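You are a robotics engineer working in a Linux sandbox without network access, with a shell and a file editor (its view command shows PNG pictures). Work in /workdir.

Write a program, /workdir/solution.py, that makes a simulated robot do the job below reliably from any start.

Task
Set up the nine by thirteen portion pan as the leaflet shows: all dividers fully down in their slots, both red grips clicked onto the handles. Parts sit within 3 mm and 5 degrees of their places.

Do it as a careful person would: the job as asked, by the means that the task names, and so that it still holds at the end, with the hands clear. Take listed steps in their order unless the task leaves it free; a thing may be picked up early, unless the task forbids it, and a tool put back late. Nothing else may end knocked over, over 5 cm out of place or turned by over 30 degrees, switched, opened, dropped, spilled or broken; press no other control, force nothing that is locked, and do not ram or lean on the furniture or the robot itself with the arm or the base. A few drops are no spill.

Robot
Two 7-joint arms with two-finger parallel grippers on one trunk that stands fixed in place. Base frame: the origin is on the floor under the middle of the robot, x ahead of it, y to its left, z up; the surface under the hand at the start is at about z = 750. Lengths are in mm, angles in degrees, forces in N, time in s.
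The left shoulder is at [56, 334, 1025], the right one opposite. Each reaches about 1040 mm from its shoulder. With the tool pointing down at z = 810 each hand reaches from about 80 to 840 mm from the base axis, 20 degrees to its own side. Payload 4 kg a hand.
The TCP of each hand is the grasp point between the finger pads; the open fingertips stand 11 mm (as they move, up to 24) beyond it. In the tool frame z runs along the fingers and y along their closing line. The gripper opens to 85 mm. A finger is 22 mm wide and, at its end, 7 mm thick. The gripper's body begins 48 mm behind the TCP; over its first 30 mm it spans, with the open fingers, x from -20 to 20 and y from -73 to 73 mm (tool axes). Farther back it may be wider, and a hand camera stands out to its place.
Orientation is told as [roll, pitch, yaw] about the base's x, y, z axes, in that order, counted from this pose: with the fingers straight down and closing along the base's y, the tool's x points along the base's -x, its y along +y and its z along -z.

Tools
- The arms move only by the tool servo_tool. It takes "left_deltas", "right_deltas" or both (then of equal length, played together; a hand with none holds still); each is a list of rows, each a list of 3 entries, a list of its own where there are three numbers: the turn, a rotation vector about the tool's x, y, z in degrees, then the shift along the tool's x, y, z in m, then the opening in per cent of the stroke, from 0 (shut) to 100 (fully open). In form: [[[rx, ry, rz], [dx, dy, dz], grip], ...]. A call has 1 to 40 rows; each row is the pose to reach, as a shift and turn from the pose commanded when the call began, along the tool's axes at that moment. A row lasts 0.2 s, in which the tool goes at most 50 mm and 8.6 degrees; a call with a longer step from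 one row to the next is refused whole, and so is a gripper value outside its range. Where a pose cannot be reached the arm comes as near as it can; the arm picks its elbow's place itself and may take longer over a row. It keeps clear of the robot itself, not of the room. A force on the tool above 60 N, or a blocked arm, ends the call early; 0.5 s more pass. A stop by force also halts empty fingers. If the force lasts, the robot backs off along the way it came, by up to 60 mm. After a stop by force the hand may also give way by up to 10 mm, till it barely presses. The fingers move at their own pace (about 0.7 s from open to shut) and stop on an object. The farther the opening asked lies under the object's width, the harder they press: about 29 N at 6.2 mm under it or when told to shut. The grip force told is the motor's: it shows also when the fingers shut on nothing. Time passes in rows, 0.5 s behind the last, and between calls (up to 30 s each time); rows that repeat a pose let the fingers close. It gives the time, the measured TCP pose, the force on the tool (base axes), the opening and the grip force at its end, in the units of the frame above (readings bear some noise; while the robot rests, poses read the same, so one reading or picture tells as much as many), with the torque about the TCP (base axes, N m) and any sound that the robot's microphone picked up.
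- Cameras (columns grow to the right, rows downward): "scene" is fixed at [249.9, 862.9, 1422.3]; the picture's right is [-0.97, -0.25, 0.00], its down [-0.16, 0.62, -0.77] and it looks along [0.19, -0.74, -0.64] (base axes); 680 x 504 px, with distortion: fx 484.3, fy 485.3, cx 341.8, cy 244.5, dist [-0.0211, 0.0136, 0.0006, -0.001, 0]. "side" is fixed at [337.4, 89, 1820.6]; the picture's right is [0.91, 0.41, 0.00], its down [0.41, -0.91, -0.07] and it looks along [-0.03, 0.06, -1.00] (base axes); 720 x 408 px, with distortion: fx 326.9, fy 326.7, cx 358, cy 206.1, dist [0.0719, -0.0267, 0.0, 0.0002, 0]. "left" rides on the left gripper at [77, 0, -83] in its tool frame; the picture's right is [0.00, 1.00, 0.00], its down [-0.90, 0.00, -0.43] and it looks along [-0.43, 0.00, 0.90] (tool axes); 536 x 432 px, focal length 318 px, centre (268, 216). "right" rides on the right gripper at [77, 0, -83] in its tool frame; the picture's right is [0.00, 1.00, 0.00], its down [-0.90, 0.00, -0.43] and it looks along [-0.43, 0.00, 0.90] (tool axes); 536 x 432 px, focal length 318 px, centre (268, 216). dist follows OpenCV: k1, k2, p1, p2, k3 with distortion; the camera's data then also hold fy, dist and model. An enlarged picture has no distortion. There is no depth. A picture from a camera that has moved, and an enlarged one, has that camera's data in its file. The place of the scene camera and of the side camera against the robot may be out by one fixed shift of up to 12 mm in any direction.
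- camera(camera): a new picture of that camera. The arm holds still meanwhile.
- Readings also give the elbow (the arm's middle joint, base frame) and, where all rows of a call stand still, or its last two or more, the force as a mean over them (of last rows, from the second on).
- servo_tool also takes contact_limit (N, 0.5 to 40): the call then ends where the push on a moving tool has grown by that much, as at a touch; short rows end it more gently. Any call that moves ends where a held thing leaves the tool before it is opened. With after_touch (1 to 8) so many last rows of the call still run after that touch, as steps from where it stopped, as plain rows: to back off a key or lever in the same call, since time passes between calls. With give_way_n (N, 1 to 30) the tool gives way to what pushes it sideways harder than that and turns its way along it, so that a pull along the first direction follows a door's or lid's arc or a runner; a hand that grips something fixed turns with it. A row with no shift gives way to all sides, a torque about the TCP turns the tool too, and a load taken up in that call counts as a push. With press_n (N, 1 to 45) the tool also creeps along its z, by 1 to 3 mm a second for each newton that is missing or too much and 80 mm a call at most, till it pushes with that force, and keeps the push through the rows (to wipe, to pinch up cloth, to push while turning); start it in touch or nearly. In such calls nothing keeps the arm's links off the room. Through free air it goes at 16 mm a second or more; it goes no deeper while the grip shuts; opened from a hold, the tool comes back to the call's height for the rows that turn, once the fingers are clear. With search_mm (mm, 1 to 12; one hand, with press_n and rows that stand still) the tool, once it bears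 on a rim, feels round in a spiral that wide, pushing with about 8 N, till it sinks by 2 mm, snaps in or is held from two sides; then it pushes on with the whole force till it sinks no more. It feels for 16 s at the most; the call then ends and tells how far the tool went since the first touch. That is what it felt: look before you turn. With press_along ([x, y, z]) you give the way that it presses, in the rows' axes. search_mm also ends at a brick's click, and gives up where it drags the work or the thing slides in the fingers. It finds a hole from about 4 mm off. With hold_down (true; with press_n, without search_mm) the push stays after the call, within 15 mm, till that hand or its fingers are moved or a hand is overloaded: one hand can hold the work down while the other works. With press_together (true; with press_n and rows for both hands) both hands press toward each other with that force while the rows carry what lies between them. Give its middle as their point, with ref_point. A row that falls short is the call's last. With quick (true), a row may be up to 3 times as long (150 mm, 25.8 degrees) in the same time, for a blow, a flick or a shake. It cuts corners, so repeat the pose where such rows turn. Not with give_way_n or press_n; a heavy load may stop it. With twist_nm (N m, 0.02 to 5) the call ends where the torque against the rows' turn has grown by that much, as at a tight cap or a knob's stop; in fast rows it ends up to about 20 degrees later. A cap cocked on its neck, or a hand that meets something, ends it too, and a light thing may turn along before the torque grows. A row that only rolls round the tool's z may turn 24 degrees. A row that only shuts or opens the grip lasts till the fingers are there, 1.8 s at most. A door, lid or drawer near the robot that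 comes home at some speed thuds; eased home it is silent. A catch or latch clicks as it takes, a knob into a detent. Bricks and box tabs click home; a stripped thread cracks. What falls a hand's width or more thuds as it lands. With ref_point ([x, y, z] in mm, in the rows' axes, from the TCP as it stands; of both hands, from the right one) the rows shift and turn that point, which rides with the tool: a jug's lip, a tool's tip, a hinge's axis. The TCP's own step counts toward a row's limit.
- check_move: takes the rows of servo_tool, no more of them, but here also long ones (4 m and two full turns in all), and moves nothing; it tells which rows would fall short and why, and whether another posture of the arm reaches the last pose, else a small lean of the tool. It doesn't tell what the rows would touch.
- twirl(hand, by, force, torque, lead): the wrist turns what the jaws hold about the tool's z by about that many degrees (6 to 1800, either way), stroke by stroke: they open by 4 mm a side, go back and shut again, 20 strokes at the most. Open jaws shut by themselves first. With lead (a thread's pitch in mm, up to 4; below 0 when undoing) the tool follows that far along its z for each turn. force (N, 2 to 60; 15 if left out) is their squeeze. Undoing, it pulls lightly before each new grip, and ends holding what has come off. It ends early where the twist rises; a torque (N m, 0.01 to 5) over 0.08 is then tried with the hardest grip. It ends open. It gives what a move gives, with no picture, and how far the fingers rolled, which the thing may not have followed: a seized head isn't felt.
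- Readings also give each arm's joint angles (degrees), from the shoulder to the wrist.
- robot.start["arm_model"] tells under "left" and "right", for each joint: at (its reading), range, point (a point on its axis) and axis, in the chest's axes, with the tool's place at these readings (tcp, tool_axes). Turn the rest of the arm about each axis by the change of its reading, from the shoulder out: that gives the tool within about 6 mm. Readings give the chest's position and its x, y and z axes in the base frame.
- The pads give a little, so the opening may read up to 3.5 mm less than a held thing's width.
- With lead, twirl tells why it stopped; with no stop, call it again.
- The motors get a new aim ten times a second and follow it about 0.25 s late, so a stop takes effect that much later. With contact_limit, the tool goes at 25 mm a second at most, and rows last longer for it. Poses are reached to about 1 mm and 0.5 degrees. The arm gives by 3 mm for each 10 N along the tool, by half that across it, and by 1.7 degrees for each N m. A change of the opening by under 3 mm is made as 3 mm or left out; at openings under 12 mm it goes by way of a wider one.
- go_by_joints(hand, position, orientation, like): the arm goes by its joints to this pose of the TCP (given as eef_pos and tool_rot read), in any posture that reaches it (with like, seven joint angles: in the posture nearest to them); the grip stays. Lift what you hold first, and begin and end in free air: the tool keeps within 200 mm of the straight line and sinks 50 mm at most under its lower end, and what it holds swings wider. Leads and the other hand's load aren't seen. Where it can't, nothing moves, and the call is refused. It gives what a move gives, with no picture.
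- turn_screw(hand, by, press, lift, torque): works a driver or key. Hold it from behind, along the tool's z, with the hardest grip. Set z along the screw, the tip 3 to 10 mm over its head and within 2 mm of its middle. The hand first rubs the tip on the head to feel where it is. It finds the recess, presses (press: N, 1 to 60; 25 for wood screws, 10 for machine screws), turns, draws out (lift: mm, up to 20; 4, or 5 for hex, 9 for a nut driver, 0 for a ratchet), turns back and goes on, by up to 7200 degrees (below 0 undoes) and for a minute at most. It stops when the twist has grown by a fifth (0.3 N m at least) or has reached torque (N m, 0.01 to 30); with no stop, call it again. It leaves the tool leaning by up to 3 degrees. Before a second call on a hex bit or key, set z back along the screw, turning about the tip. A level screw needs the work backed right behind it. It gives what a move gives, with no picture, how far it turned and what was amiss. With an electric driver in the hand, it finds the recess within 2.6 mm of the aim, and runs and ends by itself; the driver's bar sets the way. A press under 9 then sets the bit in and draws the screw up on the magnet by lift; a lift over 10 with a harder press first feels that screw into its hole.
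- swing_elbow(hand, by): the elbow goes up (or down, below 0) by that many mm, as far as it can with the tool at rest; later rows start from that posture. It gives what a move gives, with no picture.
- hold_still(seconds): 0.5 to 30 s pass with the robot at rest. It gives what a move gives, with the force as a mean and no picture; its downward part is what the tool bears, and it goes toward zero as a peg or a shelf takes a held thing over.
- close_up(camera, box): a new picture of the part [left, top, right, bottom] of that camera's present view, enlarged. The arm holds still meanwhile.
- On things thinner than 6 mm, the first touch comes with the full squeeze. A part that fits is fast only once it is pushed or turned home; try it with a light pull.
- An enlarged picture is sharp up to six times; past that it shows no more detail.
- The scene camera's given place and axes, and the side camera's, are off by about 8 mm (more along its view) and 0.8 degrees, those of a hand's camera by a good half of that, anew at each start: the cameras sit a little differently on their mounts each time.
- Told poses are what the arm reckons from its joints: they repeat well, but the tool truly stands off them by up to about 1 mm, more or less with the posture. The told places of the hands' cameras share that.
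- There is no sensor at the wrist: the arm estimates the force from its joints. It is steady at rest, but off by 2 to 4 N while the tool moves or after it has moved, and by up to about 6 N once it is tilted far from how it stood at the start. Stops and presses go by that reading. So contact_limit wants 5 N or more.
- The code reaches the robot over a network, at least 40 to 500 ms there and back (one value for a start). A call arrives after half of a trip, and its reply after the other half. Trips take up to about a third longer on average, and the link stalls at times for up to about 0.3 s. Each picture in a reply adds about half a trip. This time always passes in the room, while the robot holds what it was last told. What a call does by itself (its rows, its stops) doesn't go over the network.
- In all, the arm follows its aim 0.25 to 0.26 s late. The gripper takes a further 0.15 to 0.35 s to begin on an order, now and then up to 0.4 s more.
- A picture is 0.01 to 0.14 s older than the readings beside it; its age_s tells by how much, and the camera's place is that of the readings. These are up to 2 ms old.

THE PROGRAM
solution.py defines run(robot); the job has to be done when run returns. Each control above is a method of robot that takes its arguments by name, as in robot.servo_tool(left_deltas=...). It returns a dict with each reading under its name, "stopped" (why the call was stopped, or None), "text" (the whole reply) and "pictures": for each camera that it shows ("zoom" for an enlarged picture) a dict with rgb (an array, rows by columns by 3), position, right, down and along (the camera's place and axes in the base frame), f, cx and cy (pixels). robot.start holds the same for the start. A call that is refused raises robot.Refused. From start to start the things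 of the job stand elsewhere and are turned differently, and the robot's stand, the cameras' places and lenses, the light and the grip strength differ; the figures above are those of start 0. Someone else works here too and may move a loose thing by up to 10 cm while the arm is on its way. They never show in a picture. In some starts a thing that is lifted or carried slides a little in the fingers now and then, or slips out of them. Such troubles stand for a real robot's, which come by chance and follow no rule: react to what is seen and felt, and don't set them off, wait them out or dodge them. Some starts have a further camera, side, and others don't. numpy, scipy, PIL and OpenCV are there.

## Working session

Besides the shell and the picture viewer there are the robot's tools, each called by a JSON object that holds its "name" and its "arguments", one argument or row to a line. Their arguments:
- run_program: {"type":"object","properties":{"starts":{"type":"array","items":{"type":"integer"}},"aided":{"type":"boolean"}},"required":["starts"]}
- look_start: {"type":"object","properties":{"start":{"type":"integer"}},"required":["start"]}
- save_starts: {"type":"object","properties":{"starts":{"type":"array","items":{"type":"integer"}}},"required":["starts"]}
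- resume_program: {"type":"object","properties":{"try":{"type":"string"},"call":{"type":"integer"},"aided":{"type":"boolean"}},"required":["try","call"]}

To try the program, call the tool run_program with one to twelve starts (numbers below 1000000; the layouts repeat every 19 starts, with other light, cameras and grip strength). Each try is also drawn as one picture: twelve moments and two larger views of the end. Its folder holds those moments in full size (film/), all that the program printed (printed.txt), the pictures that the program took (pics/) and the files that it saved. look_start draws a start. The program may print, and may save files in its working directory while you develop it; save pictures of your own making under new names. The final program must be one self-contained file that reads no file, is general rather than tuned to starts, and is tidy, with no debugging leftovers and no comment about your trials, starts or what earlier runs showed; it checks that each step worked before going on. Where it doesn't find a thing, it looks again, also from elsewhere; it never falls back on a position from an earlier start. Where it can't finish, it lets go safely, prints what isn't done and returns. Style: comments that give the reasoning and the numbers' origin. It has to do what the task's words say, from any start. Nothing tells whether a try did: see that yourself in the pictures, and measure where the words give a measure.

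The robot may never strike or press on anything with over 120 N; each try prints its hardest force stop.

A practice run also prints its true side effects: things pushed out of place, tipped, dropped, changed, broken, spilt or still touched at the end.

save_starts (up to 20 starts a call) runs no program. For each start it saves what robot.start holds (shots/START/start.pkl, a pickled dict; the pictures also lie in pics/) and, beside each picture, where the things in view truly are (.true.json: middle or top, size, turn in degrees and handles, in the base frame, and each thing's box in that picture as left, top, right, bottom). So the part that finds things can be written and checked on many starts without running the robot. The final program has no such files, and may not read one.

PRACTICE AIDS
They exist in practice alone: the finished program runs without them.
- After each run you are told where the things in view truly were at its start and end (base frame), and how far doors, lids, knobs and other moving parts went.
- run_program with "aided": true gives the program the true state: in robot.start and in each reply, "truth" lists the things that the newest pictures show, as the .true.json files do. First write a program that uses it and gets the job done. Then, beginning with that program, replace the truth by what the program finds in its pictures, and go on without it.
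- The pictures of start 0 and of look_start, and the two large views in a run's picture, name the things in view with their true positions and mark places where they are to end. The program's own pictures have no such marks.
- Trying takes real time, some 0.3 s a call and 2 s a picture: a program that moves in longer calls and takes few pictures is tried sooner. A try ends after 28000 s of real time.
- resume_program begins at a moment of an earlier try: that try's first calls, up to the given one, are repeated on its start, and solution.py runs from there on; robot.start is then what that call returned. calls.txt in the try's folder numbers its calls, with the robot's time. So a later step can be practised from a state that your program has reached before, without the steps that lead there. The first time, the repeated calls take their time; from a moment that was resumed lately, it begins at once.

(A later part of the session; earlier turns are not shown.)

```bash
cd /workdir && cat src/f_plan.py
```

```text
# ---------------------------------------------------------------- where there is room

def block(pose, middle, half):
    """The corners of a box, given in the pose's frame."""
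    return put(pose, grid(*[(-v, v) for v in half]) + middle)


def pan_blocks(pan):
    """Floor, walls and the pairs of ribs that make the slots."""
    blocks = [block(pan, [0, 0, PAN_FLOOR / 2], [*RIM, PAN_FLOOR / 2])]
    for s in (-1, 1):
        blocks += [block(pan, [s * RIM[0], 0, RIM_TOP / 2], [1.5, RIM[1], RIM_TOP / 2]),
                   block(pan, [0, s * RIM[1], RIM_TOP / 2], [RIM[0], 1.5, RIM_TOP / 2])]
        blocks += [block(pan, [x, s * (RIM[1] - 4.5), 23], [4.5, 3.5, 23]) for x in LONG_AT]
        blocks += [block(pan, [s * (RIM[0] - 4.5), y, 23], [3.5, 4.5, 23]) for y in SHORT_AT]
    return blocks


def handle_blocks(pan):
    reach = (HANDLE_Y - RIM[1]) / 2
    return ([block(pan, [0, y, HANDLE_Z], [HANDLE_HALF + 3, 3, 3]) for y in both(HANDLE_Y)] +
            [block(pan, [x, y, HANDLE_Z], [3, reach, 3]) for x, y in grid(both(HANDLE_HALF), both(RIM[1] + reach))])


def rack_blocks(kind, last):
    """The rack's 8 mm base and its two rows of posts, from the pose of its outermost divider.

    last's y axis points along the rack, towards the pan.
    """
    half = (len(kind.slots) - 1) * kind.pitch / 2
    return [block(last, [0, half, -27], [95, half + 15, 4])] + [
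        block(last, [x, k * kind.pitch, -20], [6, 7, 11]) for x in both(85) for k in range(len(kind.slots))]


class Ground:
    """How high things stand, on a 1 mm grid in the pan's frame."""

    CORNER, SHAPE = np.array([-450, -650]), (900, 1300)

    def __init__(self, pan, blocks, floor=BOARD_Z):
        self.pan = pan
        behind = np.arange(self.SHAPE[0]) + self.CORNER[0] - LEAFLET_X
        leaflet = np.clip(TABLE_Z + 1.37 * behind, floor, TABLE_Z + 265)  # it leans back at 54 degrees
        self.solid = np.maximum(self.tops(pan_blocks(pan) + blocks), leaflet[:, None].astype(np.float32))
        self.height = np.maximum(self.solid, self.tops(handle_blocks(pan)))
        self.tight, self.wide = (cv2.dilate(self.height, np.ones((size, size), np.uint8)) for size in (5, 13))

    def tops(self, blocks):
        height = np.zeros(self.SHAPE, np.float32)
        for corners in sorted(blocks, key=lambda corners: corners[:, 2].max()):
            cv2.fillConvexPoly(height, cv2.convexHull(self.cells(corners)[:, ::-1].copy()), corners[:, 2].max())
        return height

    def cells(self, points):
        cells = np.rint(put(inv(self.pan), points)[..., :2] - self.CORNER)
        return np.clip(cells, 0, np.array(self.SHAPE) - 1).astype(np.int32)

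    def over(self, points, height=None):
        """How high the points are over what is under them."""
        cells = self.cells(points)
        return points[..., 2] - (self.height if height is None else height)[cells[..., 0], cells[..., 1]]

    def clashes(self, points):
        """How many of a part's points lie in something; under the handles there is room."""
        under = (points[..., 2] < BOARD_Z + HANDLE_Z - 6) & (self.over(points, self.solid) > -2.5)
        return ((self.over(points) < -2.5) & ~under).sum(-1)

    def bears(self, point):
        """Whether fingertips may press down here; past the board's edge they would tip a part off it."""
        return put(inv(self.pan), point)[0] > BOARD_FRONT + FINGER_HALF + 3

    def risk(self, poses, widths):
        """A cost for the gripper at these poses and openings: 0 with 6 mm to spare, inf with under 2."""
        points = np.concatenate([put(T, gripper_skin(round(width))) for T, width in zip(poses, widths)])
        points = points[points[:, 2] < TABLE_Z + 270]
        if self.over(points, self.tight).min() < 0:
            return np.inf
        return 12.0 * (self.over(points, self.wide).min() < 0)


def apart(first, first_width, second, second_width):
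    """The least distance between two grippers, as the second one comes in along its fingers."""
    skin = gripper_skin(round(second_width))
    points = np.concatenate([put(inv(first) @ backed(second, back), skin) for back in (0, 20, 45)])
    return gripper_tree(round(first_width)).query(points, distance_upper_bound=20)[0].min()


@functools.lru_cache(None)
def gripper_tree(width):
    return cKDTree(gripper_skin(width))


# ---------------------------------------------------------------- choosing a hold

HAND_OVER_COST = 100.0  # passing a part to the other hand comes after any fair direct way


def seat_costs(hand, kind, seat, ground, holds=None):
    """For each hold with which this hand can put the part in: a cost, and the seat (end for end or not)."""
    found = {}
    for hold, end in itertools.product(kind.holds if holds is None else holds, (seat, seat @ HALF_TURN)):
        tool = end @ hold.pose
        if hold.roll == 0 and tilt(tool[:3, 2]) < 31:
            strain = hand.strain(np.array([tool, shifted(tool, UP * 80)])).max()
            if strain < 15:
                cost = (5 * strain + 0.03 * abs(hand.roll(tool)) + 0.3 * abs(hold.lean)
                        + 40 * (hold.along / kind.half) ** 2 + ground.risk([shifted(tool, UP * 1.5)], [hold.opening]))
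                if cost < np.inf:
                    found.setdefault(hold, []).append((cost, end))
    return found


def next_hold(tool, width, finals):
    """The cheapest of the final holds that leaves room for a gripper at tool (in the part's frame), and its cost."""
    along = (tool[:3, 3] + tool[:3, 2] * 15)[0]
    costs = {hold: min(cost for cost, _ in ways) + 25 - hold.depth for hold, ways in finals.items()}
    for hold in sorted(costs, key=costs.get):
        if abs(hold.along - along) > 32 and apart(tool, width + 14, hold.pose, hold.opening + 6) > 9:
            return hold, costs[hold]
    return None, HAND_OVER_COST


class Grasp:
    """A hold, taken skew by some degrees about the part's length; the part rights itself in the fingers."""

    def __init__(self, hand, hold, skew):
        self.hand, self.hold, self.skew = hand, hold, skew
        swing = frame(hold.middle) @ frame(R=turn(X * skew)) @ frame(-hold.middle)
        slant = abs(np.sin(np.radians(skew)))
        # A pinch has to reach down to the lower edge; other holds open wider instead.
        self.pose = backed(swing @ hold.pose, -HALF_HEIGHT * slant * hold.pinch)
        self.opening = hold.opening + hold.depth * slant * (not hold.pinch)


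def upright_skew(part):
    """The skew that sets a tool upright."""
    return wrap(-np.degrees(np.arctan2(part[2, 1], part[2, 2])), 90)


def grasp_risk(grasp, tool, ground):
    """The risk of coming in and shutting; the tips of a shallow pinch are meant to touch down."""
    if grasp.hold.shallow and not ground.bears(put(tool, UP * tip_length(grasp.opening))):
        return np.inf
    low = backed(tool, 3) if grasp.hold.shallow else tool
    return ground.risk([low, low, backed(tool, 25), backed(tool, 60)], [grasp.hold.width] + [grasp.opening] * 3)


def choose_grasp(hands, kind, part, seat, ground, tried=()):
    """The easiest way to take the part, counting what it then takes to put it in; None if there is none."""
    finals = {hand: seat_costs(hand, kind, seat, ground) for hand in (hands[0], hands[0].other)}
    giver = hands[0].other if hands[0].other.load else None
    spare = functools.lru_cache(None)(lambda hand, hold: next_hold(hold.pose, hold.width, finals[hand])[1])
    upright = upright_skew(part)
    skews = both(0, 15, 30, 45) + ([upright] if abs(upright) > 2 else [])
    options = []
    for hand, skew in itertools.product(hands, skews):
        grasps = [Grasp(hand, hold, skew) for hold in kind.holds
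                  if not (hold.pinch and (giver or abs(skew) > 31)) and tilt((part @ hold.pose)[:3, 2]) < 125
                  and not (hold.shallow and abs(skew - upright) > 2)]  # both tips have to reach the board
        tools = part @ np.array([grasp.pose for grasp in grasps])
        strains = np.max([hand.strain(T) for T in (tools, backed(tools, 60), frame(UP * 70) @ tools)], 0)
        for grasp, tool, strain, slant in zip(grasps, tools, strains, tilt(tools[:, :3, 2])):
            if strain < 15 and slant < (100 if giver else 65):
                hold = grasp.hold
                cost = (5 * strain + 0.03 * abs(hand.roll(tool)) + 0.005 * slant ** 2 + 0.03 * skew ** 2
                        + (0.1 + 0.7 * hold.pinch + hold.shallow) * abs(hold.along) - hold.depth
                        + (1.5 * (35 - abs(hold.lean)) if hold.shallow else 0.2 * abs(hold.lean))
                        + 0.03 * abs(tool[1, 3] - hand.shoulder[1])
                        + 25 * sum(gap(tool, before)[0] < 10 and gap(tool, before)[1] < 10 for before in tried))
                ways = [cost + 0.2 * gap(part, end)[1] for cost, end in finals[hand].get(hold, [])]
                options.append((cost + min(ways + [HAND_OVER_COST]), bool(ways), grasp, tool))
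    best = (np.inf, None)
    for cost, final, grasp, tool in sorted(options, key=lambda option: option[0]):
        if cost > best[0]:
            break
        hand, hold = grasp.hand, grasp.hold
        cost += grasp_risk(grasp, tool, ground)
        if (cost >= best[0] or not hand.keeps_clear(tool)
                or (giver and apart(giver.pose, giver.width + 14, tool, grasp.opening) < 6)):
            continue
        if not final:
            cost += spare(hand.other, hold)
        best = min(best, (cost, grasp), key=lambda option: option[0])
    return best[1]


def way_out(hand, ground):
    """The shifts that bring the hand's part to where it can go straight up, as it may lie under a handle."""
    points, skin = put(hand.pose @ hand.held, hand.load.cloud), put(hand.pose, gripper_skin(round(hand.width)))

    def cost(stops):
        way = path([frame()] + [frame(stop) for stop in stops + [stops[-1] + UP * 60]], 4, 1)
        shifts = np.array([T[:3, 3] for T in way])[:, None]
        knocks = (ground.over(skin[skin[:, 2] < RACK_TOP] + shifts) < -3).any()
        clashes = ground.clashes(points + shifts).max() - ground.clashes(points)
        return max(0, clashes) + 50 * knocks + 0.02 * norm(stops[-1])

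    if cost([np.zeros(3)]) < 1:
        return []
    # The heights are those that clear the board, a rack's base and its posts.
    return min(([UP * height, UP * height + distance * slid(ground.pan, [0, 0, way])[:3, 0]]
                for height, distance, way in grid((3, 12, 27), (0, 15, 25, 40, 60), range(0, 360, 45))), key=cost)


def choose_drag(hands, kind, part, ground, earlier):
    """For a part that can't be taken: a hand, its pose and opening to press on it, and the shift into the open.

    The directions of the earlier shifts, which have not freed it, come last.
    """
    heading, points = level(part[:3, 3], bearing(part[:3, 0])), put(part, kind.cloud)
    # Off whatever props it up, it will lie on its nearest side.
    roll = 90 * np.round(np.degrees(np.arctan2(part[2, 1], part[2, 2])) / 90)
    flat = heading @ frame(R=turn(X * roll))
    flat = shifted(flat, UP * (put(part, kind.corners)[:, 2].min() - put(flat, kind.corners)[:, 2].min()))
    grasps = [Grasp(None, hold, 0) for hold in kind.holds
              if abs(hold.lean) == 35 * hold.shallow and abs(hold.along) < 13 and hold.depth < 16]
    grasps = [grasp for grasp in grasps if tilt((flat @ grasp.pose)[:3, 2]) < 40]
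    drags = []
    for way in range(0, 360, 10):
        for distance in span(4, 200, 4):
            shift = slid(heading, [0, 0, way])[:3, 0] * distance
            there = shifted(flat, shift)
            at_edge = put(inv(ground.pan), part[:3, 3] + shift)[0] < BOARD_FRONT + 30
            if at_edge or ground.clashes(points + shift) > ground.clashes(points) + 4:
                break
            usable = [] if ground.clashes(put(there, kind.cloud)) else grasps
            risk = min([grasp_risk(grasp, there @ grasp.pose, ground) for grasp in usable] + [100])
            # If no place within a straight line is open, a long drag at least gives a new outlook.
            repeats = sum(unit(shift) @ unit(before) > 0.8 for before in earlier)
            drags.append(((4 * risk + distance if risk < 100 else 700 - distance) + 150 * repeats, shift))
            if risk == 0:
                break
    presses = []
    for hand, along, across, yaw, lean, width in itertools.product(
            hands, both(0, 0.15, 0.3, 0.5, 0.7), both(0, 0.45), (90, -90), both(0, 15), (30, 0)):
        tips = put(part, [along * kind.half, 0, across * kind.size[2]])
        R = heading[:3, :3] @ pointing(yaw, lean)
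        tool = frame(tips + UP * (kind.size[1] + 3 + FINGER_HALF * abs(R[2, 0])) - R[:, 2] * tip_length(width), R)
        cost = (5 * hand.strain(tool) + 0.03 * abs(hand.roll(tool)) + 40 * abs(along) + 30 * abs(across) + abs(lean)
                + 0.5 * width + 0.03 * abs(tool[1, 3] - hand.shoulder[1]))
        if ground.bears(tips):
            presses.append((cost, hand, tool, width))
    presses = [press for press in sorted(presses, key=lambda press: press[0])
               if press[0] < 150 and ground.risk([press[2]], [press[3]]) < np.inf and press[1].keeps_clear(press[2])]
    for _, shift in sorted(drags, key=lambda drag: drag[0]):
        for _, hand, tool, width in presses:
            way = path([tool, shifted(tool, shift)], 8, 1)
            if (hand.strain(way[-1]) < 15 and ground.bears(put(way[-1], UP * tip_length(width)))
                    and ground.risk(way, [width] * len(way)) < np.inf):
                return hand, tool, width, shift
    raise Trouble(f"the {kind.name} can't be taken where it lies")


def meeting(giver, hold, ground):
    """The giver's pose, low over the pan, in which the other hand can take the part with this hold."""
    taker, options = giver.other, []
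    for x, y, yaw, roll in grid((-80, -30, 0), (-50, 0, 50), span(0, 330, 30), span(0, 345, 15)):
        part = ground.pan @ level([x, y, 0], yaw) @ frame(R=turn(X * roll))
        giving, taking = part @ inv(giver.held), part @ hold.pose
        slants = tilt(np.array([giving[:3, 2], taking[:3, 2]]))
        if slants.max() < 95:
            corners = np.r_[put(part, giver.load.corners), put(giving, HAND_CORNERS), put(taking, HAND_CORNERS)]
            lift = frame(UP * (CARRY_Z + 10 - corners[:, 2].min()))
            giving, taking = lift @ giving, lift @ taking
            cost = (5 * giver.strain(np.array([giving, backed(giving, 60)])).max()
                    + 5 * taker.strain(np.array([taking, backed(taking, 90)])).max()
                    + 0.005 * slants @ slants + 0.2 * abs(wrap(yaw, 180)) + 0.1 * abs(x)
                    + 0.05 * (gap(giving, giver.aim)[1] + abs(giver.roll(giving)) + abs(taker.roll(taking))))
            options.append((cost, giving, taking))
    for cost, giving, taking in sorted(options, key=lambda option: option[0])[:40]:
        if (taker.room([backed(taking, 90)], giving) > 22 and ground.risk([giving, backed(taking, 90)], [60, 30]) == 0
                and giver.can_reach(giver.way_to(giving))):
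            return giving, taking
    raise Trouble("the hands can't meet to pass the part")


def viewpoints(hand, target, distance, wishes, ground):
    """Tool poses from which the camera sees the target from about the wished directions, in a handy order."""
    # The target shows 10 degrees over the picture's middle, clear of the fingers.
    above, places = eye_pose(UP * distance, 0, 10), []
    theirs, radii = hand.other.balls()
    for slant, azimuth in [(0, 0)] + grid((15, 30, 42, 54), span(0, 340, 20)).tolist():
        swing = turn(turn(UP * azimuth) @ Y * slant)
        sight = target + np.outer(span(30, distance, 4), swing @ UP)
        hidden = ground.over(sight).min() < 0 or (norm(sight[:, None] - theirs[2:22]) - radii[2:22]).min() < 5
        poses = np.array([frame(target, swing @ turn(UP * spin)) @ above for spin in range(0, 360, 30)])
        leaning_back = (hand.to_elbow(poses)[:, :2] * unit(hand.to_wrist(poses)[:, :2])).sum(1) < 20
        costs = (3 * hand.strain(poses) + 0.06 * np.abs(hand.roll(poses)) + 0.002 * tilt(poses[:, :3, 2]) ** 2
                 + 6 * leaning_back + 25 * hidden + 0.4 * np.maximum(0, 20 - hand.bend(poses)))
        for k in np.argsort(costs)[:5]:
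            clear = ground.over(put(poses[k], HAND_CORNERS)).min() > 50
            if costs[k] < 60 and clear and (not hand.other.load or hand.room([poses[k]]) > 30):
                places.append((costs[k], swing @ UP, poses[k]))
                break
    chosen = []
    for wish in wishes:
        if places:
            _, direction, pose = min(places, key=lambda place: place[0] + np.degrees(norm(place[1] - unit(wish))))
            places = [place for place in places if np.degrees(norm(place[1] - direction)) > 18]
            chosen.append(pose)
    return min(itertools.permutations(chosen),
               key=lambda order: sum(gap(a, b)[1] for a, b in zip((hand.aim,) + order, order)))
```

```bash
cd /workdir && sed -n 228,405p src/g_job.py
```

```text
            part, seat = self.find(hand, kind), self.pan @ slot
            if lies_in(kind, part, seat) and not self.misfit:
                return None
            ground = self.ground(min(BOARD_Z, put(part, kind.corners)[:, 2].min() + 3))
            grasp = choose_grasp(self.hands, kind, part, seat, ground, self.tried)
            if grasp is None:
                if kind is GRIP or not self.drags or not self.clear_lane(part):
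                    self.drag(kind, part, ground)
                continue
            if grasp.hand is not hand:
                # Each hand goes by its own camera, for the two arms' readings differ a little.
                hand = grasp.hand
                self.check_pan(hand)
            self.pick_up(grasp, kind, part, ground)
            if not (grasp.hold.shallow and part[2, 3] < BOARD_Z + RIM_TOP / 2):
                return hand
            # The tips' corners may lose it if it is turned; on the pan the fingers can reach round it.
            self.put_down(hand)
        raise Trouble(f"the {kind.name} can't be got into the open")

    def pick_up(self, grasp, kind, part, ground):
        """Takes the part and lifts it clear; a stray one gently, as it may be caught."""
        hand = grasp.hand
        hold = grasp.hold  # DEV
        print("PICK", kind.name, hand.name, part[:3, 3], dict(roll=hold.roll, along=hold.along, lean=hold.lean, depth=hold.depth, skew=round(grasp.skew)))  # DEV
        stray = self.lost is not None
        self.take(grasp, kind, part)
        self.misfit, self.clicks = False, self.link.clicks
        stops = [shifted(hand.aim, shift) for shift in way_out(hand, ground)]
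        stops.append(hand.raised((stops or [hand.aim])[-1]))
        if not hand.move(*stops, step=15, rest=1, **({"contact_limit": 20} if stray else {})):
            self.lost = hand.pose @ hand.held
            self.tried.append(part @ grasp.pose)
            self.release(hand, -50 * hand.aim[:3, 2])
            raise Trouble(f"the {kind.name} is caught under something")

    def drag(self, kind, part, ground):
        """Presses on a part that leaves no room for the fingers, and draws it into the open."""
        hand, tool, width, shift = choose_drag(self.hands, kind, part, ground, self.drags)
        print("DRAG", hand.name, put(inv(part), tool[:3, 3]), width, shift)  # DEV
        self.lost = part
        self.drags.append(shift)
        hand.travel(shifted(tool, UP * 60), opening=width, rest=2)
        hand.go(shifted(tool, UP * 20), step=15)
        # The pads hold better on the part than the part does on wood.
        if not hand.move(shifted(tool, -UP * 20), step=2, contact_limit=6):
            hand.move(press_n=10, rest=3)
            # Arm and fingers bend by some millimetres before the part moves.
            hand.move(shifted(hand.aim, shift + unit(shift) * (3 + width / 6)), step=5, rest=1, press_n=10)
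            self.lost = shifted(part, shift)
        hand.go(shifted(hand.aim, UP * 60), step=20)

    def clear_lane(self, divider):
        """Lays a grip aside that is in line with a stray divider, as that can only be drawn out lengthwise."""
        lane = level(divider[:3, 3], bearing(divider[:3, 0]))
        for grip in self.loose:
            # Half a grip, half the divider and a finger make 80 mm.
            if abs(put(inv(lane), grip[:3, 3])[1]) < 95:
                print("CLEAR LANE", put(inv(self.pan), grip[:3, 3]))  # DEV
                self.lost = grip
                if self.fetch(GRIP, GRIP.slots[0]):
                    self.put_down(self.holder, [block(lane, [0, 0, 0], [500, 100, 80])])
                self.lost, self.drags = divider, []
                return True
        return False

    def last_look(self, hand, kind, hold, part):
        """Corrects the part's pose across the fingers, and makes sure that it is still there."""
        if kind is GRIP:
            view = self.grip_view(hand, put(part, kind.corners * 1.4))
            # One picture tells where it is across the line of sight, and how it is turned about it.
            sight = np.abs(hold.pose[:3, 2])
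            seen, share = fit_grip(part, [view], np.r_[2 - 1.95 * sight, 0.05 + 2 * sight])
            there = share > 0.4 and gap(seen, part)[0] < 8
            print("last look", (inv(part) @ seen)[:3, 3], round(share, 2))  # DEV
        else:
            view = hand.picture().hide(hand.other)
            spread = [1, 0.1, 1, 0.1, 0.3, 0.05] if hold.pinch else [0.1, 1, 0.1, 0.1, 0.05, 0.3]
            seen, score = refine(kind, part, [view], np.array(spread))
            there = max(score, match(kind, seen[None], [view], kind.lengthwise)[0]) > 0.3
            print("last look", (inv(part) @ seen)[:3, 3], round(score, 2), match(kind, seen[None], [view], kind.lengthwise))  # DEV
        # In the other hand it is felt to be there, while much of it may be out of sight.
        if not (there or hand.other.load):
            raise Trouble(f"the {kind.name} is no longer where it was")
        return seen if there else part

    def take(self, grasp, kind, part):
        """Closes the fingers on the part."""
        hand, hold = grasp.hand, grasp.hold
        self.tried.append(part @ grasp.pose)
        hand.travel(backed(part @ grasp.pose, 90 if hand.other.load else 55), opening=grasp.opening, rest=2)
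        part = self.last_look(hand, kind, hold, part)
        goal = backed(part @ grasp.pose, -6 * hold.shallow)
        hand.go(backed(goal, hold.depth + 20), step=15)
        free = hand.move(goal, step=2 if hold.pinch else 5, contact_limit=7)
        short = gap(goal, hand.pose)[0]
        if not free and short > (hold.depth + 7 if hold.pinch else 0.4 * hold.depth):
            hand.go(backed(hand.aim, 50), step=15)
            raise Trouble(f"the fingers met something on their way to the {kind.name}")
        # The tips come forward as they shut: on a surface they have to ride along it.
        riding = {"press_n": 10, "rest": 4} if hold.shallow or (hold.pinch and not free) else {}
        if riding:
            hand.move(**riding)
        hand.move(opening=hold.closed, **riding)
        self.lost = part
        if not (hold.width + hold.closed) / 2 < hand.width < hold.width + 3 + 0.4 * abs(grasp.skew):
            hand.move(opening=grasp.opening)
            hand.go(backed(hand.aim, 50), step=15)
            raise Trouble(f"the fingers missed the {kind.name}")
        self.tried.pop()
        hand.load, hand.hold = kind, hold
        hand.held = inv(hand.pose) @ part if hold.pinch else inv(backed(hold.pose, short))

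    def release(self, hand, way):
        """Opens the fingers and draws them away by this vector."""
        opening = hand.hold.opening + 4 * hand.hold.pinch
        hand.load = None
        hand.move(opening=opening)
        start = hand.aim
        if not hand.move(shifted(start, way), step=15) and gap(start, hand.pose)[0] < 30:
            raise Trouble(f"the {hand.name} hand can't draw away")

    def measure_grip(self, hand):
        """Measures how the grip sits in the fingers, which fix its two sides; returns how far it has pivoted."""
        guess = hand.pose @ hand.held
        closing = np.abs(hand.held[1, :3])
        view = hand.close_up(put(guess, GRIP.corners * 1.3))
        seen, share = fit_grip(guess, [view], np.r_[[4, 0.5, 0.5] * (1 - 0.6 * closing), 0.1 + 0.2 * closing],
                               squash=1 - closing * (1 - hand.width / hand.hold.width))
        print("in hand", (inv(guess) @ seen)[:3, 3], turn_vector((inv(guess) @ seen)[:3, :3]), round(share, 2), truth_near(GRIP, seen))  # DEV
        if share < 0.3:
            return 0.0
        hand.held = inv(hand.pose) @ seen
        return turn_vector((inv(guess) @ seen)[:3, :3])[1]

    def locate_held(self, holder, towards):
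        """Measures the held part with the other hand's camera, which looks from about that direction."""
        kind = holder.load
        if kind is GRIP:
            self.measure_grip(holder)
        guess = holder.pose @ holder.held
        wishes = [towards + UP * 0.3, towards + UP + 0.7 * guess[:3, 0], towards + UP - 0.7 * guess[:3, 0], UP]
        views = self.views_of(holder.other, kind, guess, wishes)
        if kind is GRIP:
            part, score = fit_grip(guess, views, np.array([3, 3, 3, 1, 3, 3]))
        else:
            # This also checks the side of the notches.
            fits = [fit_held(kind, holder.pose, guess @ frame(R=turn(X * roll)), views) for roll in (0, 180)]
            part, score = fits[int(fits[1][1] > fits[0][1] + 0.04)]
        print("HELD", (inv(guess) @ part)[:3, 3], turn_vector((inv(guess) @ part)[:3, :3]), round(score, 2), truth_near(kind, part))  # DEV
        if score < FAINT or gap(part, guess)[0] > 40:
            raise Trouble(f"the {kind.name} was not seen in the {holder.name} hand")
        holder.held = inv(holder.pose) @ part
        holder.hold = min((hold for hold in kind.holds if hold.width == holder.hold.width),
                          key=lambda hold: sum(gap(hold.pose, inv(holder.held))))
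        return part

    def pass_on(self, giver, seat):
        """The other hand takes the part, with a hold that suits its seat if there is one."""
        taker, kind, ground = giver.other, giver.load, self.ground()
        taker.park()
        hold = next_hold(inv(giver.held), giver.width, seat_costs(taker, kind, seat, ground))[0]
        if hold is None:
            others = {hold: [(abs(hold.along) + abs(hold.lean), None)] for hold in kind.holds if hold.depth > 10}
            hold = next_hold(inv(giver.held), giver.width, others)[0]
        if hold is None:
            raise Trouble(f"there is no room on the {kind.name} for the {taker.name} hand")
        giving, taking = meeting(giver, hold, ground)
        giver.travel(giving, step=30, swing=6, rest=1)
        part = self.locate_held(giver, -taking[:3, 2])
        if seat_costs(giver, kind, seat, ground, [giver.hold]):
            return giver  # seen in the open, it is the right way up after all
        grasp = choose_grasp([taker], kind, part, seat, ground, self.tried)
        if grasp is None:
            raise Trouble(f"the {kind.name} can't be taken from the {giver.name} hand")
        hold = grasp.hold  # DEV
        print("PASS", taker.name, dict(roll=hold.roll, along=hold.along, lean=hold.lean, depth=hold.depth, skew=round(grasp.skew)))  # DEV
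        self.take(grasp, kind, part)
```

```bash
cd /workdir && cat src/a_head.py src/a_parts.py
```

```text
"""Sets up the portion pan as its leaflet shows: three long dividers, six short ones, two red grips.

The slots leave about a millimetre of play, less than the cameras' told places are off. So the hand
cameras are first calibrated on the pan's rim, and while one hand lowers a divider the other one
watches it. Each divider is then felt to be down at both ends; each grip has to be heard to click and
seen on its handle. A part that slips or is moved is sought in the pictures and taken from where it lies.

Lengths are in mm, angles in degrees, forces in N; poses are 4 x 4 matrices in the base frame.
The weights in the costs only rank choices; what must not happen is ruled out by separate limits.
"""
import copy
import functools
import itertools

import cv2
import numpy as np
from scipy import ndimage
from scipy.optimize import least_squares
from scipy.spatial import ConvexHull, cKDTree
from scipy.spatial.transform import Rotation

X, Y, UP = np.eye(3)


class Trouble(Exception):
    """A step did not work out."""


class Dropped(Trouble):
    """The fingers have lost what they held."""

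    def __init__(self, message, hand):
        super().__init__(message)
        self.hand = hand


# ---------------------------------------------------------------- geometry

def turn(vector):
    """Rotation matrix of a rotation vector in degrees."""
    return cv2.Rodrigues(np.radians(np.asarray(vector, float)))[0]


def turn_vector(R):
    return Rotation.from_matrix(R).as_rotvec(degrees=True)


def frame(p=(0, 0, 0), R=np.eye(3)):
    T = np.eye(4)
    T[:3, :3], T[:3, 3] = R, p
    return T


def level(p, yaw):
    """Pose of a thing that stands level, turned by yaw."""
    return frame(p, turn(UP * yaw))


def inv(T):
    return frame(-T[:3, :3].T @ T[:3, 3], T[:3, :3].T)


def put(T, points):
    """Points given in the frame T, in the frame that T is given in."""
    return np.asarray(points, float) @ T[:3, :3].T + T[:3, 3]


def shifted(T, by):
    """T moved along the base's axes."""
    return frame(T[:3, 3] + by, T[:3, :3])


def nudged(T, d):
    """T moved by d[:3] along and turned by d[3:] about its own axes."""
    return T @ frame(d[:3], turn(d[3:6]))


def gap(A, B):
    """Distance and angle between two poses."""
    return norm(A[:3, 3] - B[:3, 3]), norm(turn_vector(A[:3, :3].T @ B[:3, :3]))


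def norm(v):
    return np.linalg.norm(v, axis=-1)


def unit(v):
    return v / np.maximum(norm(v), 1e-9)[..., None]


def wrap(angle, period=360):
    return (angle + period / 2) % period - period / 2


def bearing(v):
    return np.degrees(np.arctan2(v[..., 1], v[..., 0]))


def tilt(direction):
    """Angle of a unit vector from straight down."""
    return np.degrees(np.arccos(np.clip(-direction[..., 2], -1, 1)))


def grid(*axes):
    return np.array(list(itertools.product(*axes)), float)


def span(low, high, step):
    """From low to high, both included."""
    return np.arange(low, high + step / 2, step)


def both(*values):
    """The values and their negatives."""
    return sorted({s * v for v in values for s in (-1, 1)})


HALF_TURN = level([0, 0, 0], 180)


# ---------------------------------------------------------------- the gripper

TOOL_DOWN = np.diag([-1.0, 1.0, -1.0])  # the tool's axes at roll, pitch, yaw = 0
CAMERA_LEAN = 25.5                      # from the tool's z towards the fingers
CAMERA = frame([77, 0, -83], turn(-Y * CAMERA_LEAN) @ turn(UP * 90))  # right, down, along; in the tool's frame
PICTURE, FOCAL = np.array([536.0, 432.0]), 318.0
STROKE = 85.0
FINGER_HALF = 11.0


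def pointing(yaw, lean=0):
    """Tool axes: fingers down, then leaned towards the camera's side."""
    return turn(UP * yaw) @ turn(Y * lean) @ TOOL_DOWN


def tip_length(width):
    """How far the fingertips stand beyond the TCP (felt on the board at these openings)."""
    return np.interp(width, [0, 16, 30, 46, 56, 66, 85], [24, 24.4, 23.7, 21.6, 19.7, 17.6, 11])


def from_corner(R):
    """From the lower corner of a leaning fingertip to the tip's middle, for these tool axes."""
    return R[:, 0] * FINGER_HALF * np.sign(np.round(R[2, 0], 3))


def gripper_pieces(width):
    """The gripper as convex pieces (corner points, tool frame), measured in its camera's pictures."""
    tip, y = tip_length(width), width / 2
    shapes = [(FINGER_HALF, [(y, tip), (y + 7, tip), (y + 9, tip - 30), (y + 13, tip - 38), (y, tip - 38)]),
              (14, [(y, tip - 38), (y + 13, tip - 36), (y + 32, tip - 47), (y + 32, tip - 58), (y, tip - 52)]),
              (20, [(y + 1, tip - 42), (y + 14, tip - 42), (y + 32, tip - 55), (73, -68), (73, -95), (5, -95)])]
    pieces = [np.array([[s * x, side * a, b] for a, b in outline for s in (-1, 1)])
              for x, outline in shapes for side in (-1, 1)]
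    return pieces + [grid((-22, 22), (-40, 40), (-80, -48)),      # palm
                     grid((-45, 45), (-45, 45), (-310, -78)),     # body and wrist
                     grid((-80, 80), (-45, 45), (-230, -105)),    # what stands out from them
                     grid((45, 102), (-20, 20), (-125, -74))]     # the camera


@functools.lru_cache(None)
def gripper_skin(width):
    """Points all over the gripper, closest on the fingers."""
    skin = []
    for piece, pitch in zip(gripper_pieces(width), [3, 3, 4, 4, 5, 5, 5, 14, 14, 6]):
        for a, b, c in piece[ConvexHull(piece).simplices]:
            shares = np.linspace(0, 1, int(norm(np.array([b - a, c - a])).max() / pitch * 1.5) + 2)
            uv = grid(shares, shares)
            points = a + uv[uv.sum(1) < 1.001] @ [b - a, c - a]
            skin.append(np.c_[points, np.floor(points / pitch), np.full(len(points), pitch)])
    skin = np.concatenate(skin)
    thinned = skin[np.unique(skin[:, 3:], axis=0, return_index=True)[1], :3]
    return np.concatenate([thinned] + gripper_pieces(width))


# ---------------------------------------------------------------- the parts
# Sizes as measured in the hand cameras' pictures and by touch.

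TABLE_Z = 750.0
BOARD_Z = TABLE_Z + 12
# The pan's frame lies on the board, under the pan's middle, with y from handle to handle.
RIM = np.array([116.0, 166.5])    # half sizes of the middle line of its 3 mm wall
RIM_TOP, PAN_FLOOR = 54.0, 4.0
BOARD_MIDDLE, BOARD_HALF = np.array([-50.0, -22, -6]), np.array([180.0, 420, 6])
BOARD_FRONT = BOARD_MIDDLE[0] - BOARD_HALF[0]  # the table ends here as well
LEAFLET_X = 150.0                 # at the nearest
HANDLE_Y, HANDLE_Z, HANDLE_HALF = 200.0, 46.5, 50.0
# A part's frame lies in its middle, with x along it and z to the side that ends on top.
HALF_HEIGHT, HALF_THICK = 23.0, 1.0
RACK_TOP = BOARD_Z + 54           # top edge of a divider that stands in its rack
LONG_AT = (np.arange(3) - 1) * 229 / 4      # the slots divide the inside evenly
SHORT_AT = (np.arange(6) - 2.5) * 330 / 7


class Hold:
    """A way to hold a part; pose is the tool's in the part's frame.

    roll is the side that the fingers come from (0: its top), along their place on it,
    lean their slant lengthwise, and depth how far past that side the tips reach.
    """

    def __init__(self, size, roll, along, lean, facing, depth, width=None):
        self.roll, self.along, self.lean, self.depth = roll, along, lean, depth
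        across, towards = size[[2, 1]] if roll % 180 else size[[1, 2]]
        self.width = 2 * across if width is None else width
        self.pinch = self.width > 40  # a divider from edge to edge
        self.shallow = self.pinch and depth < 3  # and off what it lies flat on
        self.opening = self.width + (10 if self.pinch else 14)
        self.closed = self.width - 9 if self.pinch else 0  # the full squeeze needs 6.2 mm
        side, R = turn(X * roll), pointing(180 if facing > 0 else 0, lean)
        tips = np.array([along, 0, towards - depth]) + from_corner(R) * [self.shallow, 0, 1]
        self.pose = frame(side @ (tips - R[:, 2] * tip_length(self.width)), side @ R)
        self.middle = side @ [along, 0, towards - depth / 2]  # of what the pads cover


class Kind:
    """One sort of part: its half sizes, its places in the pan's frame, and the ways to hold it."""

    def __init__(self, name, size, slots, holds):
        self.name, self.size, self.half, self.slots = name, np.array(size), size[0], slots
        self.corners = grid(*[(-v, v) for v in size])
        # Points all through it, short of its sides by what a measured pose may be off.
        self.cloud = grid(*[np.linspace(-v, v, int(v / 1.5) + 1) for v in np.maximum(self.size - 2.5, 0)])
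        self.holds = [Hold(self.size, *row) for rows in holds for row in itertools.product(*rows)]


class Divider(Kind):
    """A notched sheet; points and outward sample its outline, and places are where the fingers may sit."""

    def __init__(self, name, length, notches, notch_side, slots, pitch, places):
        a, h = length / 2, HALF_HEIGHT
        unbroken = [at for at in both(0, 6, 12, 18, 26) if np.abs(notches - at).min() > 10]
        super().__init__(name, (a, HALF_THICK, h), slots, [
            ((0, 180), places, (-20, -10, 0, 5, 10, 15, 20, 25, 35), (1, -1), (25, 15)),
            ((90, -90), both(0, 6, 12, 18, 26, 36, 50), both(0, 12, 24), (1, -1), [11]),
            # Flat fingertips slide over a 2 mm edge; their corners hold it, the better the more they lean.
            ((90, -90), unbroken, both(15, 25, 35), (1, -1), [2])])
        self.pitch = pitch  # in its rack
        corners = [(-a + 3, h), (-a, h - 3), (-a, 3 - h), (3 - a, -h),
                   (a - 3, -h), (a, 3 - h), (a, h - 3), (a - 3, h)]
        for at in notches[::-1]:  # 3.2 wide, half the height deep, with a 9.5 wide mouth
            corners += [(at + 4.75, h), (at + 1.6, h - 5), (at + 1.6, 0),
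                        (at - 1.6, 0), (at - 1.6, h - 5), (at - 4.75, h)]
        points, outward = [], []
        for (x0, z0), (x1, z1) in zip(corners, corners[1:] + corners[:1]):
            size = np.hypot(x1 - x0, z1 - z0)
            # The few edges across the divider are sampled closely: only they fix it lengthwise.
            count = int(size / (6 if z0 == z1 else 2.5))
            for share in (np.arange(count) + 0.5) / max(count, 1):
                points.append([x0 + share * (x1 - x0), 0, (z0 + share * (z1 - z0)) * notch_side])
                outward.append([(z1 - z0) / size, 0, (x0 - x1) / size * notch_side])
        self.points, self.outward = np.array(points), np.array(outward)
        self.lengthwise = np.abs(self.outward[:, 0]) < 0.01


# The slots are listed from far to near as seen from the rack, so nothing is carried over a filled one.
LONG = Divider("long divider", 328, SHORT_AT, 1,
               [level([x, 0, PAN_FLOOR + HALF_HEIGHT], 90) for x in LONG_AT[::-1]],
               40, both(0, 14, 30, 47, 62, 94, 125))
SHORT = Divider("short divider", 227, LONG_AT, -1,
                [level([0, y, PAN_FLOOR + HALF_HEIGHT], 0) for y in SHORT_AT[::-1]],
                30, both(0, 12, 21, 28.6, 36, 57, 80))
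# Clicked on, a grip's middle is 3.5 mm over the handle's wire.
GRIP = Kind("grip", (45, 10, 9.5), [level([0, y, HANDLE_Z + 3.5], 0) for y in both(HANDLE_Y)],
            [((0, 90, 180, -90), both(0, 12, 22, 34), both(0, 10, 20, 30, 45), (1, -1), (16.5, 11))])
# Its section as three convex pieces (y, z): the rounded back and the channel's two lips.
GRIP_PIECES = [np.array([[x, y, z] for y, z in section for x in (-45, 45)]) for section in (
    [(-10, 1.2), (10, 1.2), (9, 6.5), (5, 9.5), (-5, 9.5), (-9, 6.5)],
    [(-10, -9.5), (-4.8, -9.5), (-3.3, -7), (-3.3, 8), (-9, 6.5), (-10, 1.2)],
    [(10, -9.5), (4.8, -9.5), (3.3, -7), (3.3, 8), (9, 6.5), (10, 1.2)])]
# Where the channel is open: the way it faces, and its corners.
GRIP_MOUTHS = [(s * X, grid([45 * s], (-3.5, 3.5), (-9.5, 1.2))) for s in (-1, 1)] + [
    (-UP, grid((-45, 45), (-3.5, 3.5), [-9.5]))]
```

```bash
cd /workdir && cat src/b_motion.py
```

```text
# ---------------------------------------------------------------- the arms

WRIST_BACK = 310.0                # from the TCP back to the wrist's middle (arm_model)
UPPER_ARM, FOREARM = 421.0, 314.0
SPAN = (275.0, 705.0)             # shoulder to wrist that the elbow's range allows with ease
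CARRY_Z = RACK_TOP + 25           # a load passes over all the parts, even if it sags in the fingers
TRAVEL_Z = RACK_TOP + 90          # empty fingers also pass over a part that lies askew
# Balls that enclose hand and wrist: x, y, z in the tool's frame, and radius.
HAND_BALLS = np.array([[0, 32, -5, 28], [0, -32, -5, 28], [0, 48, -65, 32], [0, -48, -65, 32], [77, 0, -95, 32],
                       [0, 0, -120, 62], [0, 0, -180, 70], [0, 0, -245, 55], [0, 0, -310, 55]], float)
HAND_CORNERS = np.concatenate(gripper_pieces(20))


def backed(T, by):
    """The tool's pose, drawn back along its fingers."""
    return T @ frame([0, 0, -by])


class Link:
    """Makes the calls and keeps the newest readings, which both hands share."""

    def __init__(self, robot):
        self.robot, self.reply = robot, robot.start
        self.clicks = 0

    def __call__(self, control, **arguments):
        try:
            reply = getattr(self.robot, control)(**arguments)
        except self.robot.Refused as refusal:
            raise Trouble(f"{control} was refused: {refusal}")
        if "left_eef_pos" in reply:
            self.reply = reply
        self.clicks += any("heard" in line and ("snap" in line or "click" in line)
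                           for line in reply["text"].splitlines())
        return reply


class Hand:
    """One arm with its gripper and camera."""

    def __init__(self, link, name):
        self.link, self.name = link, name
        self.side = 1 if name == "left" else -1
        self.shoulder = np.array([60.0, 330.0 * self.side, 1025.0])
        self.other = None
        self.offset = np.zeros(3)     # brings this arm's told places into line with the other's
        self.lens = np.zeros(7)       # the camera's mounting error, see View
        self.aim = self.pose          # the commanded pose, from which the rows count
        self.opening = STROKE         # the commanded opening
        self.load = None              # the kind of part in the fingers,
        self.hold = None              # how they hold it,
        self.held = None              # and its pose in the tool's frame

    def reading(self, name):
        return self.link.reply[f"{self.name}_{name}"]

    @property
    def pose(self):
        R = Rotation.from_euler("xyz", self.reading("tool_rot"), degrees=True).as_matrix()
        return frame(self.reading("eef_pos") + self.offset, R @ TOOL_DOWN)

    @property
    def home(self):
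        """Beside the work, out of the other arm's way; a load stays over the table."""
        return frame([450, 450 * self.side, 1060] if self.load else [420, 600 * self.side, 1060], pointing(180))

    @property
    def width(self):
        return self.reading("grip_width")

    # ---- reach; these take one pose or an array of poses

    def to_wrist(self, T):
        return T[..., :3, 3] - WRIST_BACK * T[..., :3, 2] - self.shoulder

    def to_elbow(self, T):
        """From the shoulder to the elbow, with the elbow up."""
        reach = self.to_wrist(T)
        size = norm(reach)[..., None]
        along = np.minimum((UPPER_ARM ** 2 - FOREARM ** 2 + size ** 2) / (2 * size), UPPER_ARM)
        square = unit(np.cross(np.cross(reach, UP), reach))
        return along * unit(reach) + np.sqrt(UPPER_ARM ** 2 - along ** 2) * square

    def roll(self, T):
        """About the last joint's angle; its range is +-175."""
        x, z = T[..., :3, 0], T[..., :3, 2]
        upright = x + x[..., 2:] / np.maximum(1 - z[..., 2:], 1e-3) * (z - UP)  # x, once z is swung straight down
        return wrap(180 + self.side * (bearing(self.to_wrist(T)) - bearing(-upright)))

    def bend(self, T):
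        """The wrist's angle; below 0 it is bent backwards, and on the way there it may flip over."""
        upper, z = self.to_elbow(T), T[..., :3, 2]
        fore = unit(self.to_wrist(T) - upper)
        inwards = (np.cross(np.cross(upper, fore), fore) * z).sum(-1)
        return np.copysign(np.degrees(np.arccos(np.clip((fore * z).sum(-1), -1, 1))), inwards + 1e-9)

    def strain(self, T):
        """By how much (mm or degrees) the pose is out of easy reach; 0 if it is not."""
        reach = norm(self.to_wrist(T))
        return np.max([0 * reach, SPAN[0] - reach, reach - SPAN[1], np.abs(self.bend(T)) - 108,
                       np.abs(self.roll(T)) - 150 + 0.4 * tilt(T[..., :3, 2])], 0)

    def balls(self, T=None):
        """Balls that enclose arm and load as they stand, or as they would at T."""
        pose = self.pose if T is None else T
        elbow = np.array(self.reading("elbow")) if T is None else self.shoulder + self.to_elbow(T)
        arm = np.r_[np.linspace(self.shoulder, elbow, 7), np.linspace(elbow, self.shoulder + self.to_wrist(pose), 6)]
        load = put(pose @ self.held, np.linspace(-X, X, 9) * self.load.half) if self.load else np.zeros((0, 3))
        return (np.r_[put(pose, HAND_BALLS[:, :3]), arm, load],
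                np.r_[HAND_BALLS[:, 3], np.full(len(arm), 55), np.full(len(load), 25)])

    def keeps_clear(self, tool):
        """Whether the hand can get to this pose while the other one is parked, or holds out a part to it."""
        if self.other.load:
            goal = backed(tool, 90)
            return not self.crowded(goal) or self.room(path([self.home, self.raised(goal), goal], 40, 20)) > 21
        return self.room([tool, self.raised(backed(tool, 55))], self.other.home) > 25

    def room(self, poses, other_at=None):
        """The least distance from the other arm over these poses."""
        theirs, their_radii = self.other.balls(other_at)
        return min((norm(mine[:, None] - theirs) - radii[:, None] - their_radii).min()
                   for mine, radii in map(self.balls, poses))

    # ---- moves

    def row(self, T):
        """The servo_tool row that leads from the aim to T."""
        step = inv(self.aim) @ T
        return [turn_vector(step[:3, :3]).tolist(), (step[:3, 3] / 1000).tolist(),
                float(np.clip(self.opening / STROKE * 100, 0, 100))]

    def can_reach(self, way):
        rows = [self.row(T) for T in way[::-1][::len(way) // 30 + 1][::-1]]
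        return "fall short" not in self.link("check_move", **{self.name + "_deltas": rows})["text"]

    def move(self, *goals, opening=None, step=40, swing=8, rest=0, **options):
        """Goes through the goals in straight lines. False if it was stopped or fell short."""
        if opening is not None:
            self.opening = opening
        way = path([self.aim, *(goals or [self.aim])], step, swing)
        way += way[-1:] * rest
        for first in range(0, len(way), 40):
            part = way[first:first + 40]
            reply = self.link("servo_tool", **{self.name + "_deltas": [self.row(T) for T in part]}, **options)
            # After a stop, at the end of its reach or while it presses, the robot aims at where the tool is.
            ended = reply["stopped"] or f"{self.name} hand out of reach" in reply["text"]
            self.aim = self.pose if ended or "press_n" in options else part[-1]
            self.check_load()
            self.other.check_load()
            if ended:
                return False
        return True

    def check_load(self):
        """Raises Dropped if the robot says so, or if the fingers have shut farther than the part allows."""
        gone = f"({self.name} hand): the held thing left" in self.link.reply["text"]
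        if self.load and (gone or self.width < (self.hold.width + self.hold.closed) / 2 - 0.2):
            name, self.load, self.aim = self.load.name, None, self.pose
            raise Dropped(f"a {name} slipped out of the {self.name} hand", self)

    def go(self, *goals, **options):
        """A move through free air, which has to arrive."""
        for _ in range(3):
            self.move(*goals, **options)
            distance, angle = gap(goals[-1], self.pose)
            there = distance < 3 and angle < 2.5 and not self.link.reply["stopped"]
            # Poses are reached to 1 mm; more than that is left over from a touch, where the arm gave way.
            if not there or (distance > 1.3 and options.get("rest")):
                self.aim = self.pose
            if there:
                return
            if self.link.reply["stopped"] or distance > 40:
                break
            goals, options = goals[-1:], dict(step=10, swing=3, rest=2)
        raise Trouble(f"the {self.name} hand did not get to {np.round(goals[-1][:3, 3])}")

    def trim(self):
        """Lets the next move make up for most of what the tool stands off its aim; all of it would overshoot."""
        error = inv(self.aim) @ self.pose
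        self.aim = nudged(self.aim, 0.6 * np.r_[error[:3, 3], turn_vector(error[:3, :3])])

    def raised(self, T):
        """T, lifted till hand and load are clear of all that stands on the board."""
        corners = np.r_[HAND_CORNERS, put(self.held, self.load.corners)] if self.load else HAND_CORNERS
        return shifted(T, UP * max(0, (CARRY_Z if self.load else TRAVEL_Z) - put(T, corners)[:, 2].min()))

    def way_to(self, goal):
        """Up, across and down to the goal, with the wrist's roll inside its range."""
        stops = [self.raised(self.aim), self.raised(goal)]
        rolls = self.roll(np.array(stops[:1] + path(stops, 60, 20)))
        if np.abs(np.diff(rolls)).max() > 180:
            # The short way round crosses the joint's stop: go through the middle of its range.
            middle = (stops[0][:3, 3] + stops[1][:3, 3]) / 2
            ahead = bearing(middle - self.shoulder) + 180
            stops[1:1] = [frame(middle, pointing(ahead - self.side * 0.4 * roll)) for roll in rolls[[0, -1]]]
        way = [self.raised(T) for T in stops[:1] + path(stops, 29, 5.9)] + [goal]
        return [T for T, before in zip(way, [self.aim] + way) if max(gap(T, before)) > 0.01] or [goal]

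    def travel(self, goal, **options):
        """Goes to the goal over the top of everything; the other arm makes way if it has to."""
        if self.wound and not self.load:
            self.park()
        # Even a parked arm may lean its elbow inwards.
        for hand, give_way in ((self.other, Hand.park), (self, Hand.park), (self.other, Hand.unwind)):
            if self.crowded(goal) and not hand.load:
                give_way(hand)
        if self.crowded(goal):
            raise Trouble(f"the other arm is in the way of the {self.name} one")
        self.go(*self.way_to(goal), **options)

    def visit(self, goal):
        """Takes the open hand to a place to look from; False if it can't get there."""
        try:
            self.travel(goal, opening=STROKE, rest=1)
        except Dropped:
            raise
        except Trouble:
            self.park()
            return False
        return True

    def crowded(self, goal):
        """Whether the way leads too near the other arm; the robot doesn't keep the two apart."""
        return self.room(self.way_to(goal)) < min(20, self.room([self.aim]) - 5)

    @property
    def wound(self):
        """Close to the shoulder the first and third joints wind against each other, towards their stops."""
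        q = self.reading("joint angles")
        return q[1] < 0 or abs(q[0]) > 100 or abs(q[2]) > 85 or abs(q[4]) > 110

    @property
    def parked(self):
        return gap(self.aim, self.home)[0] < 5

    def park(self):
        if not self.parked:
            if self.crowded(self.home):
                # Draw back along the fingers and outwards before turning.
                self.move(self.raised(shifted(backed(self.aim, 40), Y * self.side * 100)))
            self.move(*self.way_to(self.home))
        if not self.parked or (self.wound and not self.load):
            self.unwind()

    def unwind(self):
        """Home by the joints, into the plain elbow-up posture for which strain() holds."""
        plain = np.array([-bearing(self.to_wrist(self.home)) * self.side, 15, 0, 90, 0, 75, self.roll(self.home)])
        if not self.go_by_joints(self.home, plain):
            # A wide change of posture takes the tool too far off its line for one call.
            for q in np.linspace(self.reading("joint angles"), plain, 5)[1:-1]:
                stop = self.pose_at(q)
                self.go_by_joints(shifted(stop, UP * max(0, self.home[2, 3] - stop[2, 3])), q)
            if not self.go_by_joints(self.home, plain) and not self.parked:
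                raise Trouble(f"the {self.name} arm can't get back")

    def go_by_joints(self, goal, like):
        try:
            self.link("go_by_joints", hand=self.name, position=(goal[:3, 3] - self.offset).tolist(), like=like.tolist(),
                      orientation=Rotation.from_matrix(goal[:3, :3] @ TOOL_DOWN).as_euler("xyz", degrees=True).tolist())
        except Trouble:
            return False
        self.aim = goal if max(gap(goal, self.pose)) < 3 else self.pose
        self.check_load()
        return self.aim is goal

    def pose_at(self, q):
        """The tool's pose at these joint angles."""
        model = self.link.robot.start["arm_model"][self.name]
        T = frame(UP * self.shoulder[2])
        for by, point, axis in zip(q - model["at"], np.array(model["point"]), np.array(model["axis"])):
            T = T @ frame(point, turn(axis * by)) @ frame(-point)
        return T @ frame(model["tcp"], np.transpose(model["tool_axes"]))

    # ---- pictures

    def picture(self):
        return View(self.link("camera", camera=self.name)["pictures"][self.name], self)

    def close_up(self, points):
        """An enlarged picture of these points."""
        local = put(inv(self.pose @ CAMERA), points)
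        pixels = PICTURE / 2 + FOCAL * local[:, :2] / np.maximum(local[:, 2:], 1)
        shape = PICTURE / PICTURE[1]
        half = np.clip((np.ptp(pixels, axis=0) / shape).max(), PICTURE[1] / 5, PICTURE[1]) / 2 * shape
        middle = np.clip((pixels.max(0) + pixels.min(0)) / 2, half, PICTURE - half)
        box = [int(v) for v in np.r_[middle - half, middle + half]]
        return View(self.link("close_up", camera=self.name, box=box)["pictures"]["zoom"], self)


def path(stops, step, swing):
    """Poses along straight lines through the stops, at most step mm and swing degrees apart."""
    poses = []
    for start, goal in zip(stops, stops[1:]):
        distance, angle = gap(start, goal)
        count = int(max(1, np.ceil(distance / step), np.ceil(angle / swing)))
        by = turn_vector(start[:3, :3].T @ goal[:3, :3])
        poses += [frame(start[:3, 3] + (goal[:3, 3] - start[:3, 3]) * k / count,
                        start[:3, :3] @ turn(by * k / count)) for k in range(1, count + 1)]
    return poses


def eye_pose(position, yaw, lean=0):
    """Tool pose with the camera at the position, looking lean degrees from straight down."""
    R = pointing(yaw, CAMERA_LEAN - lean)
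    return frame(position - R @ CAMERA[:3, 3], R)
```

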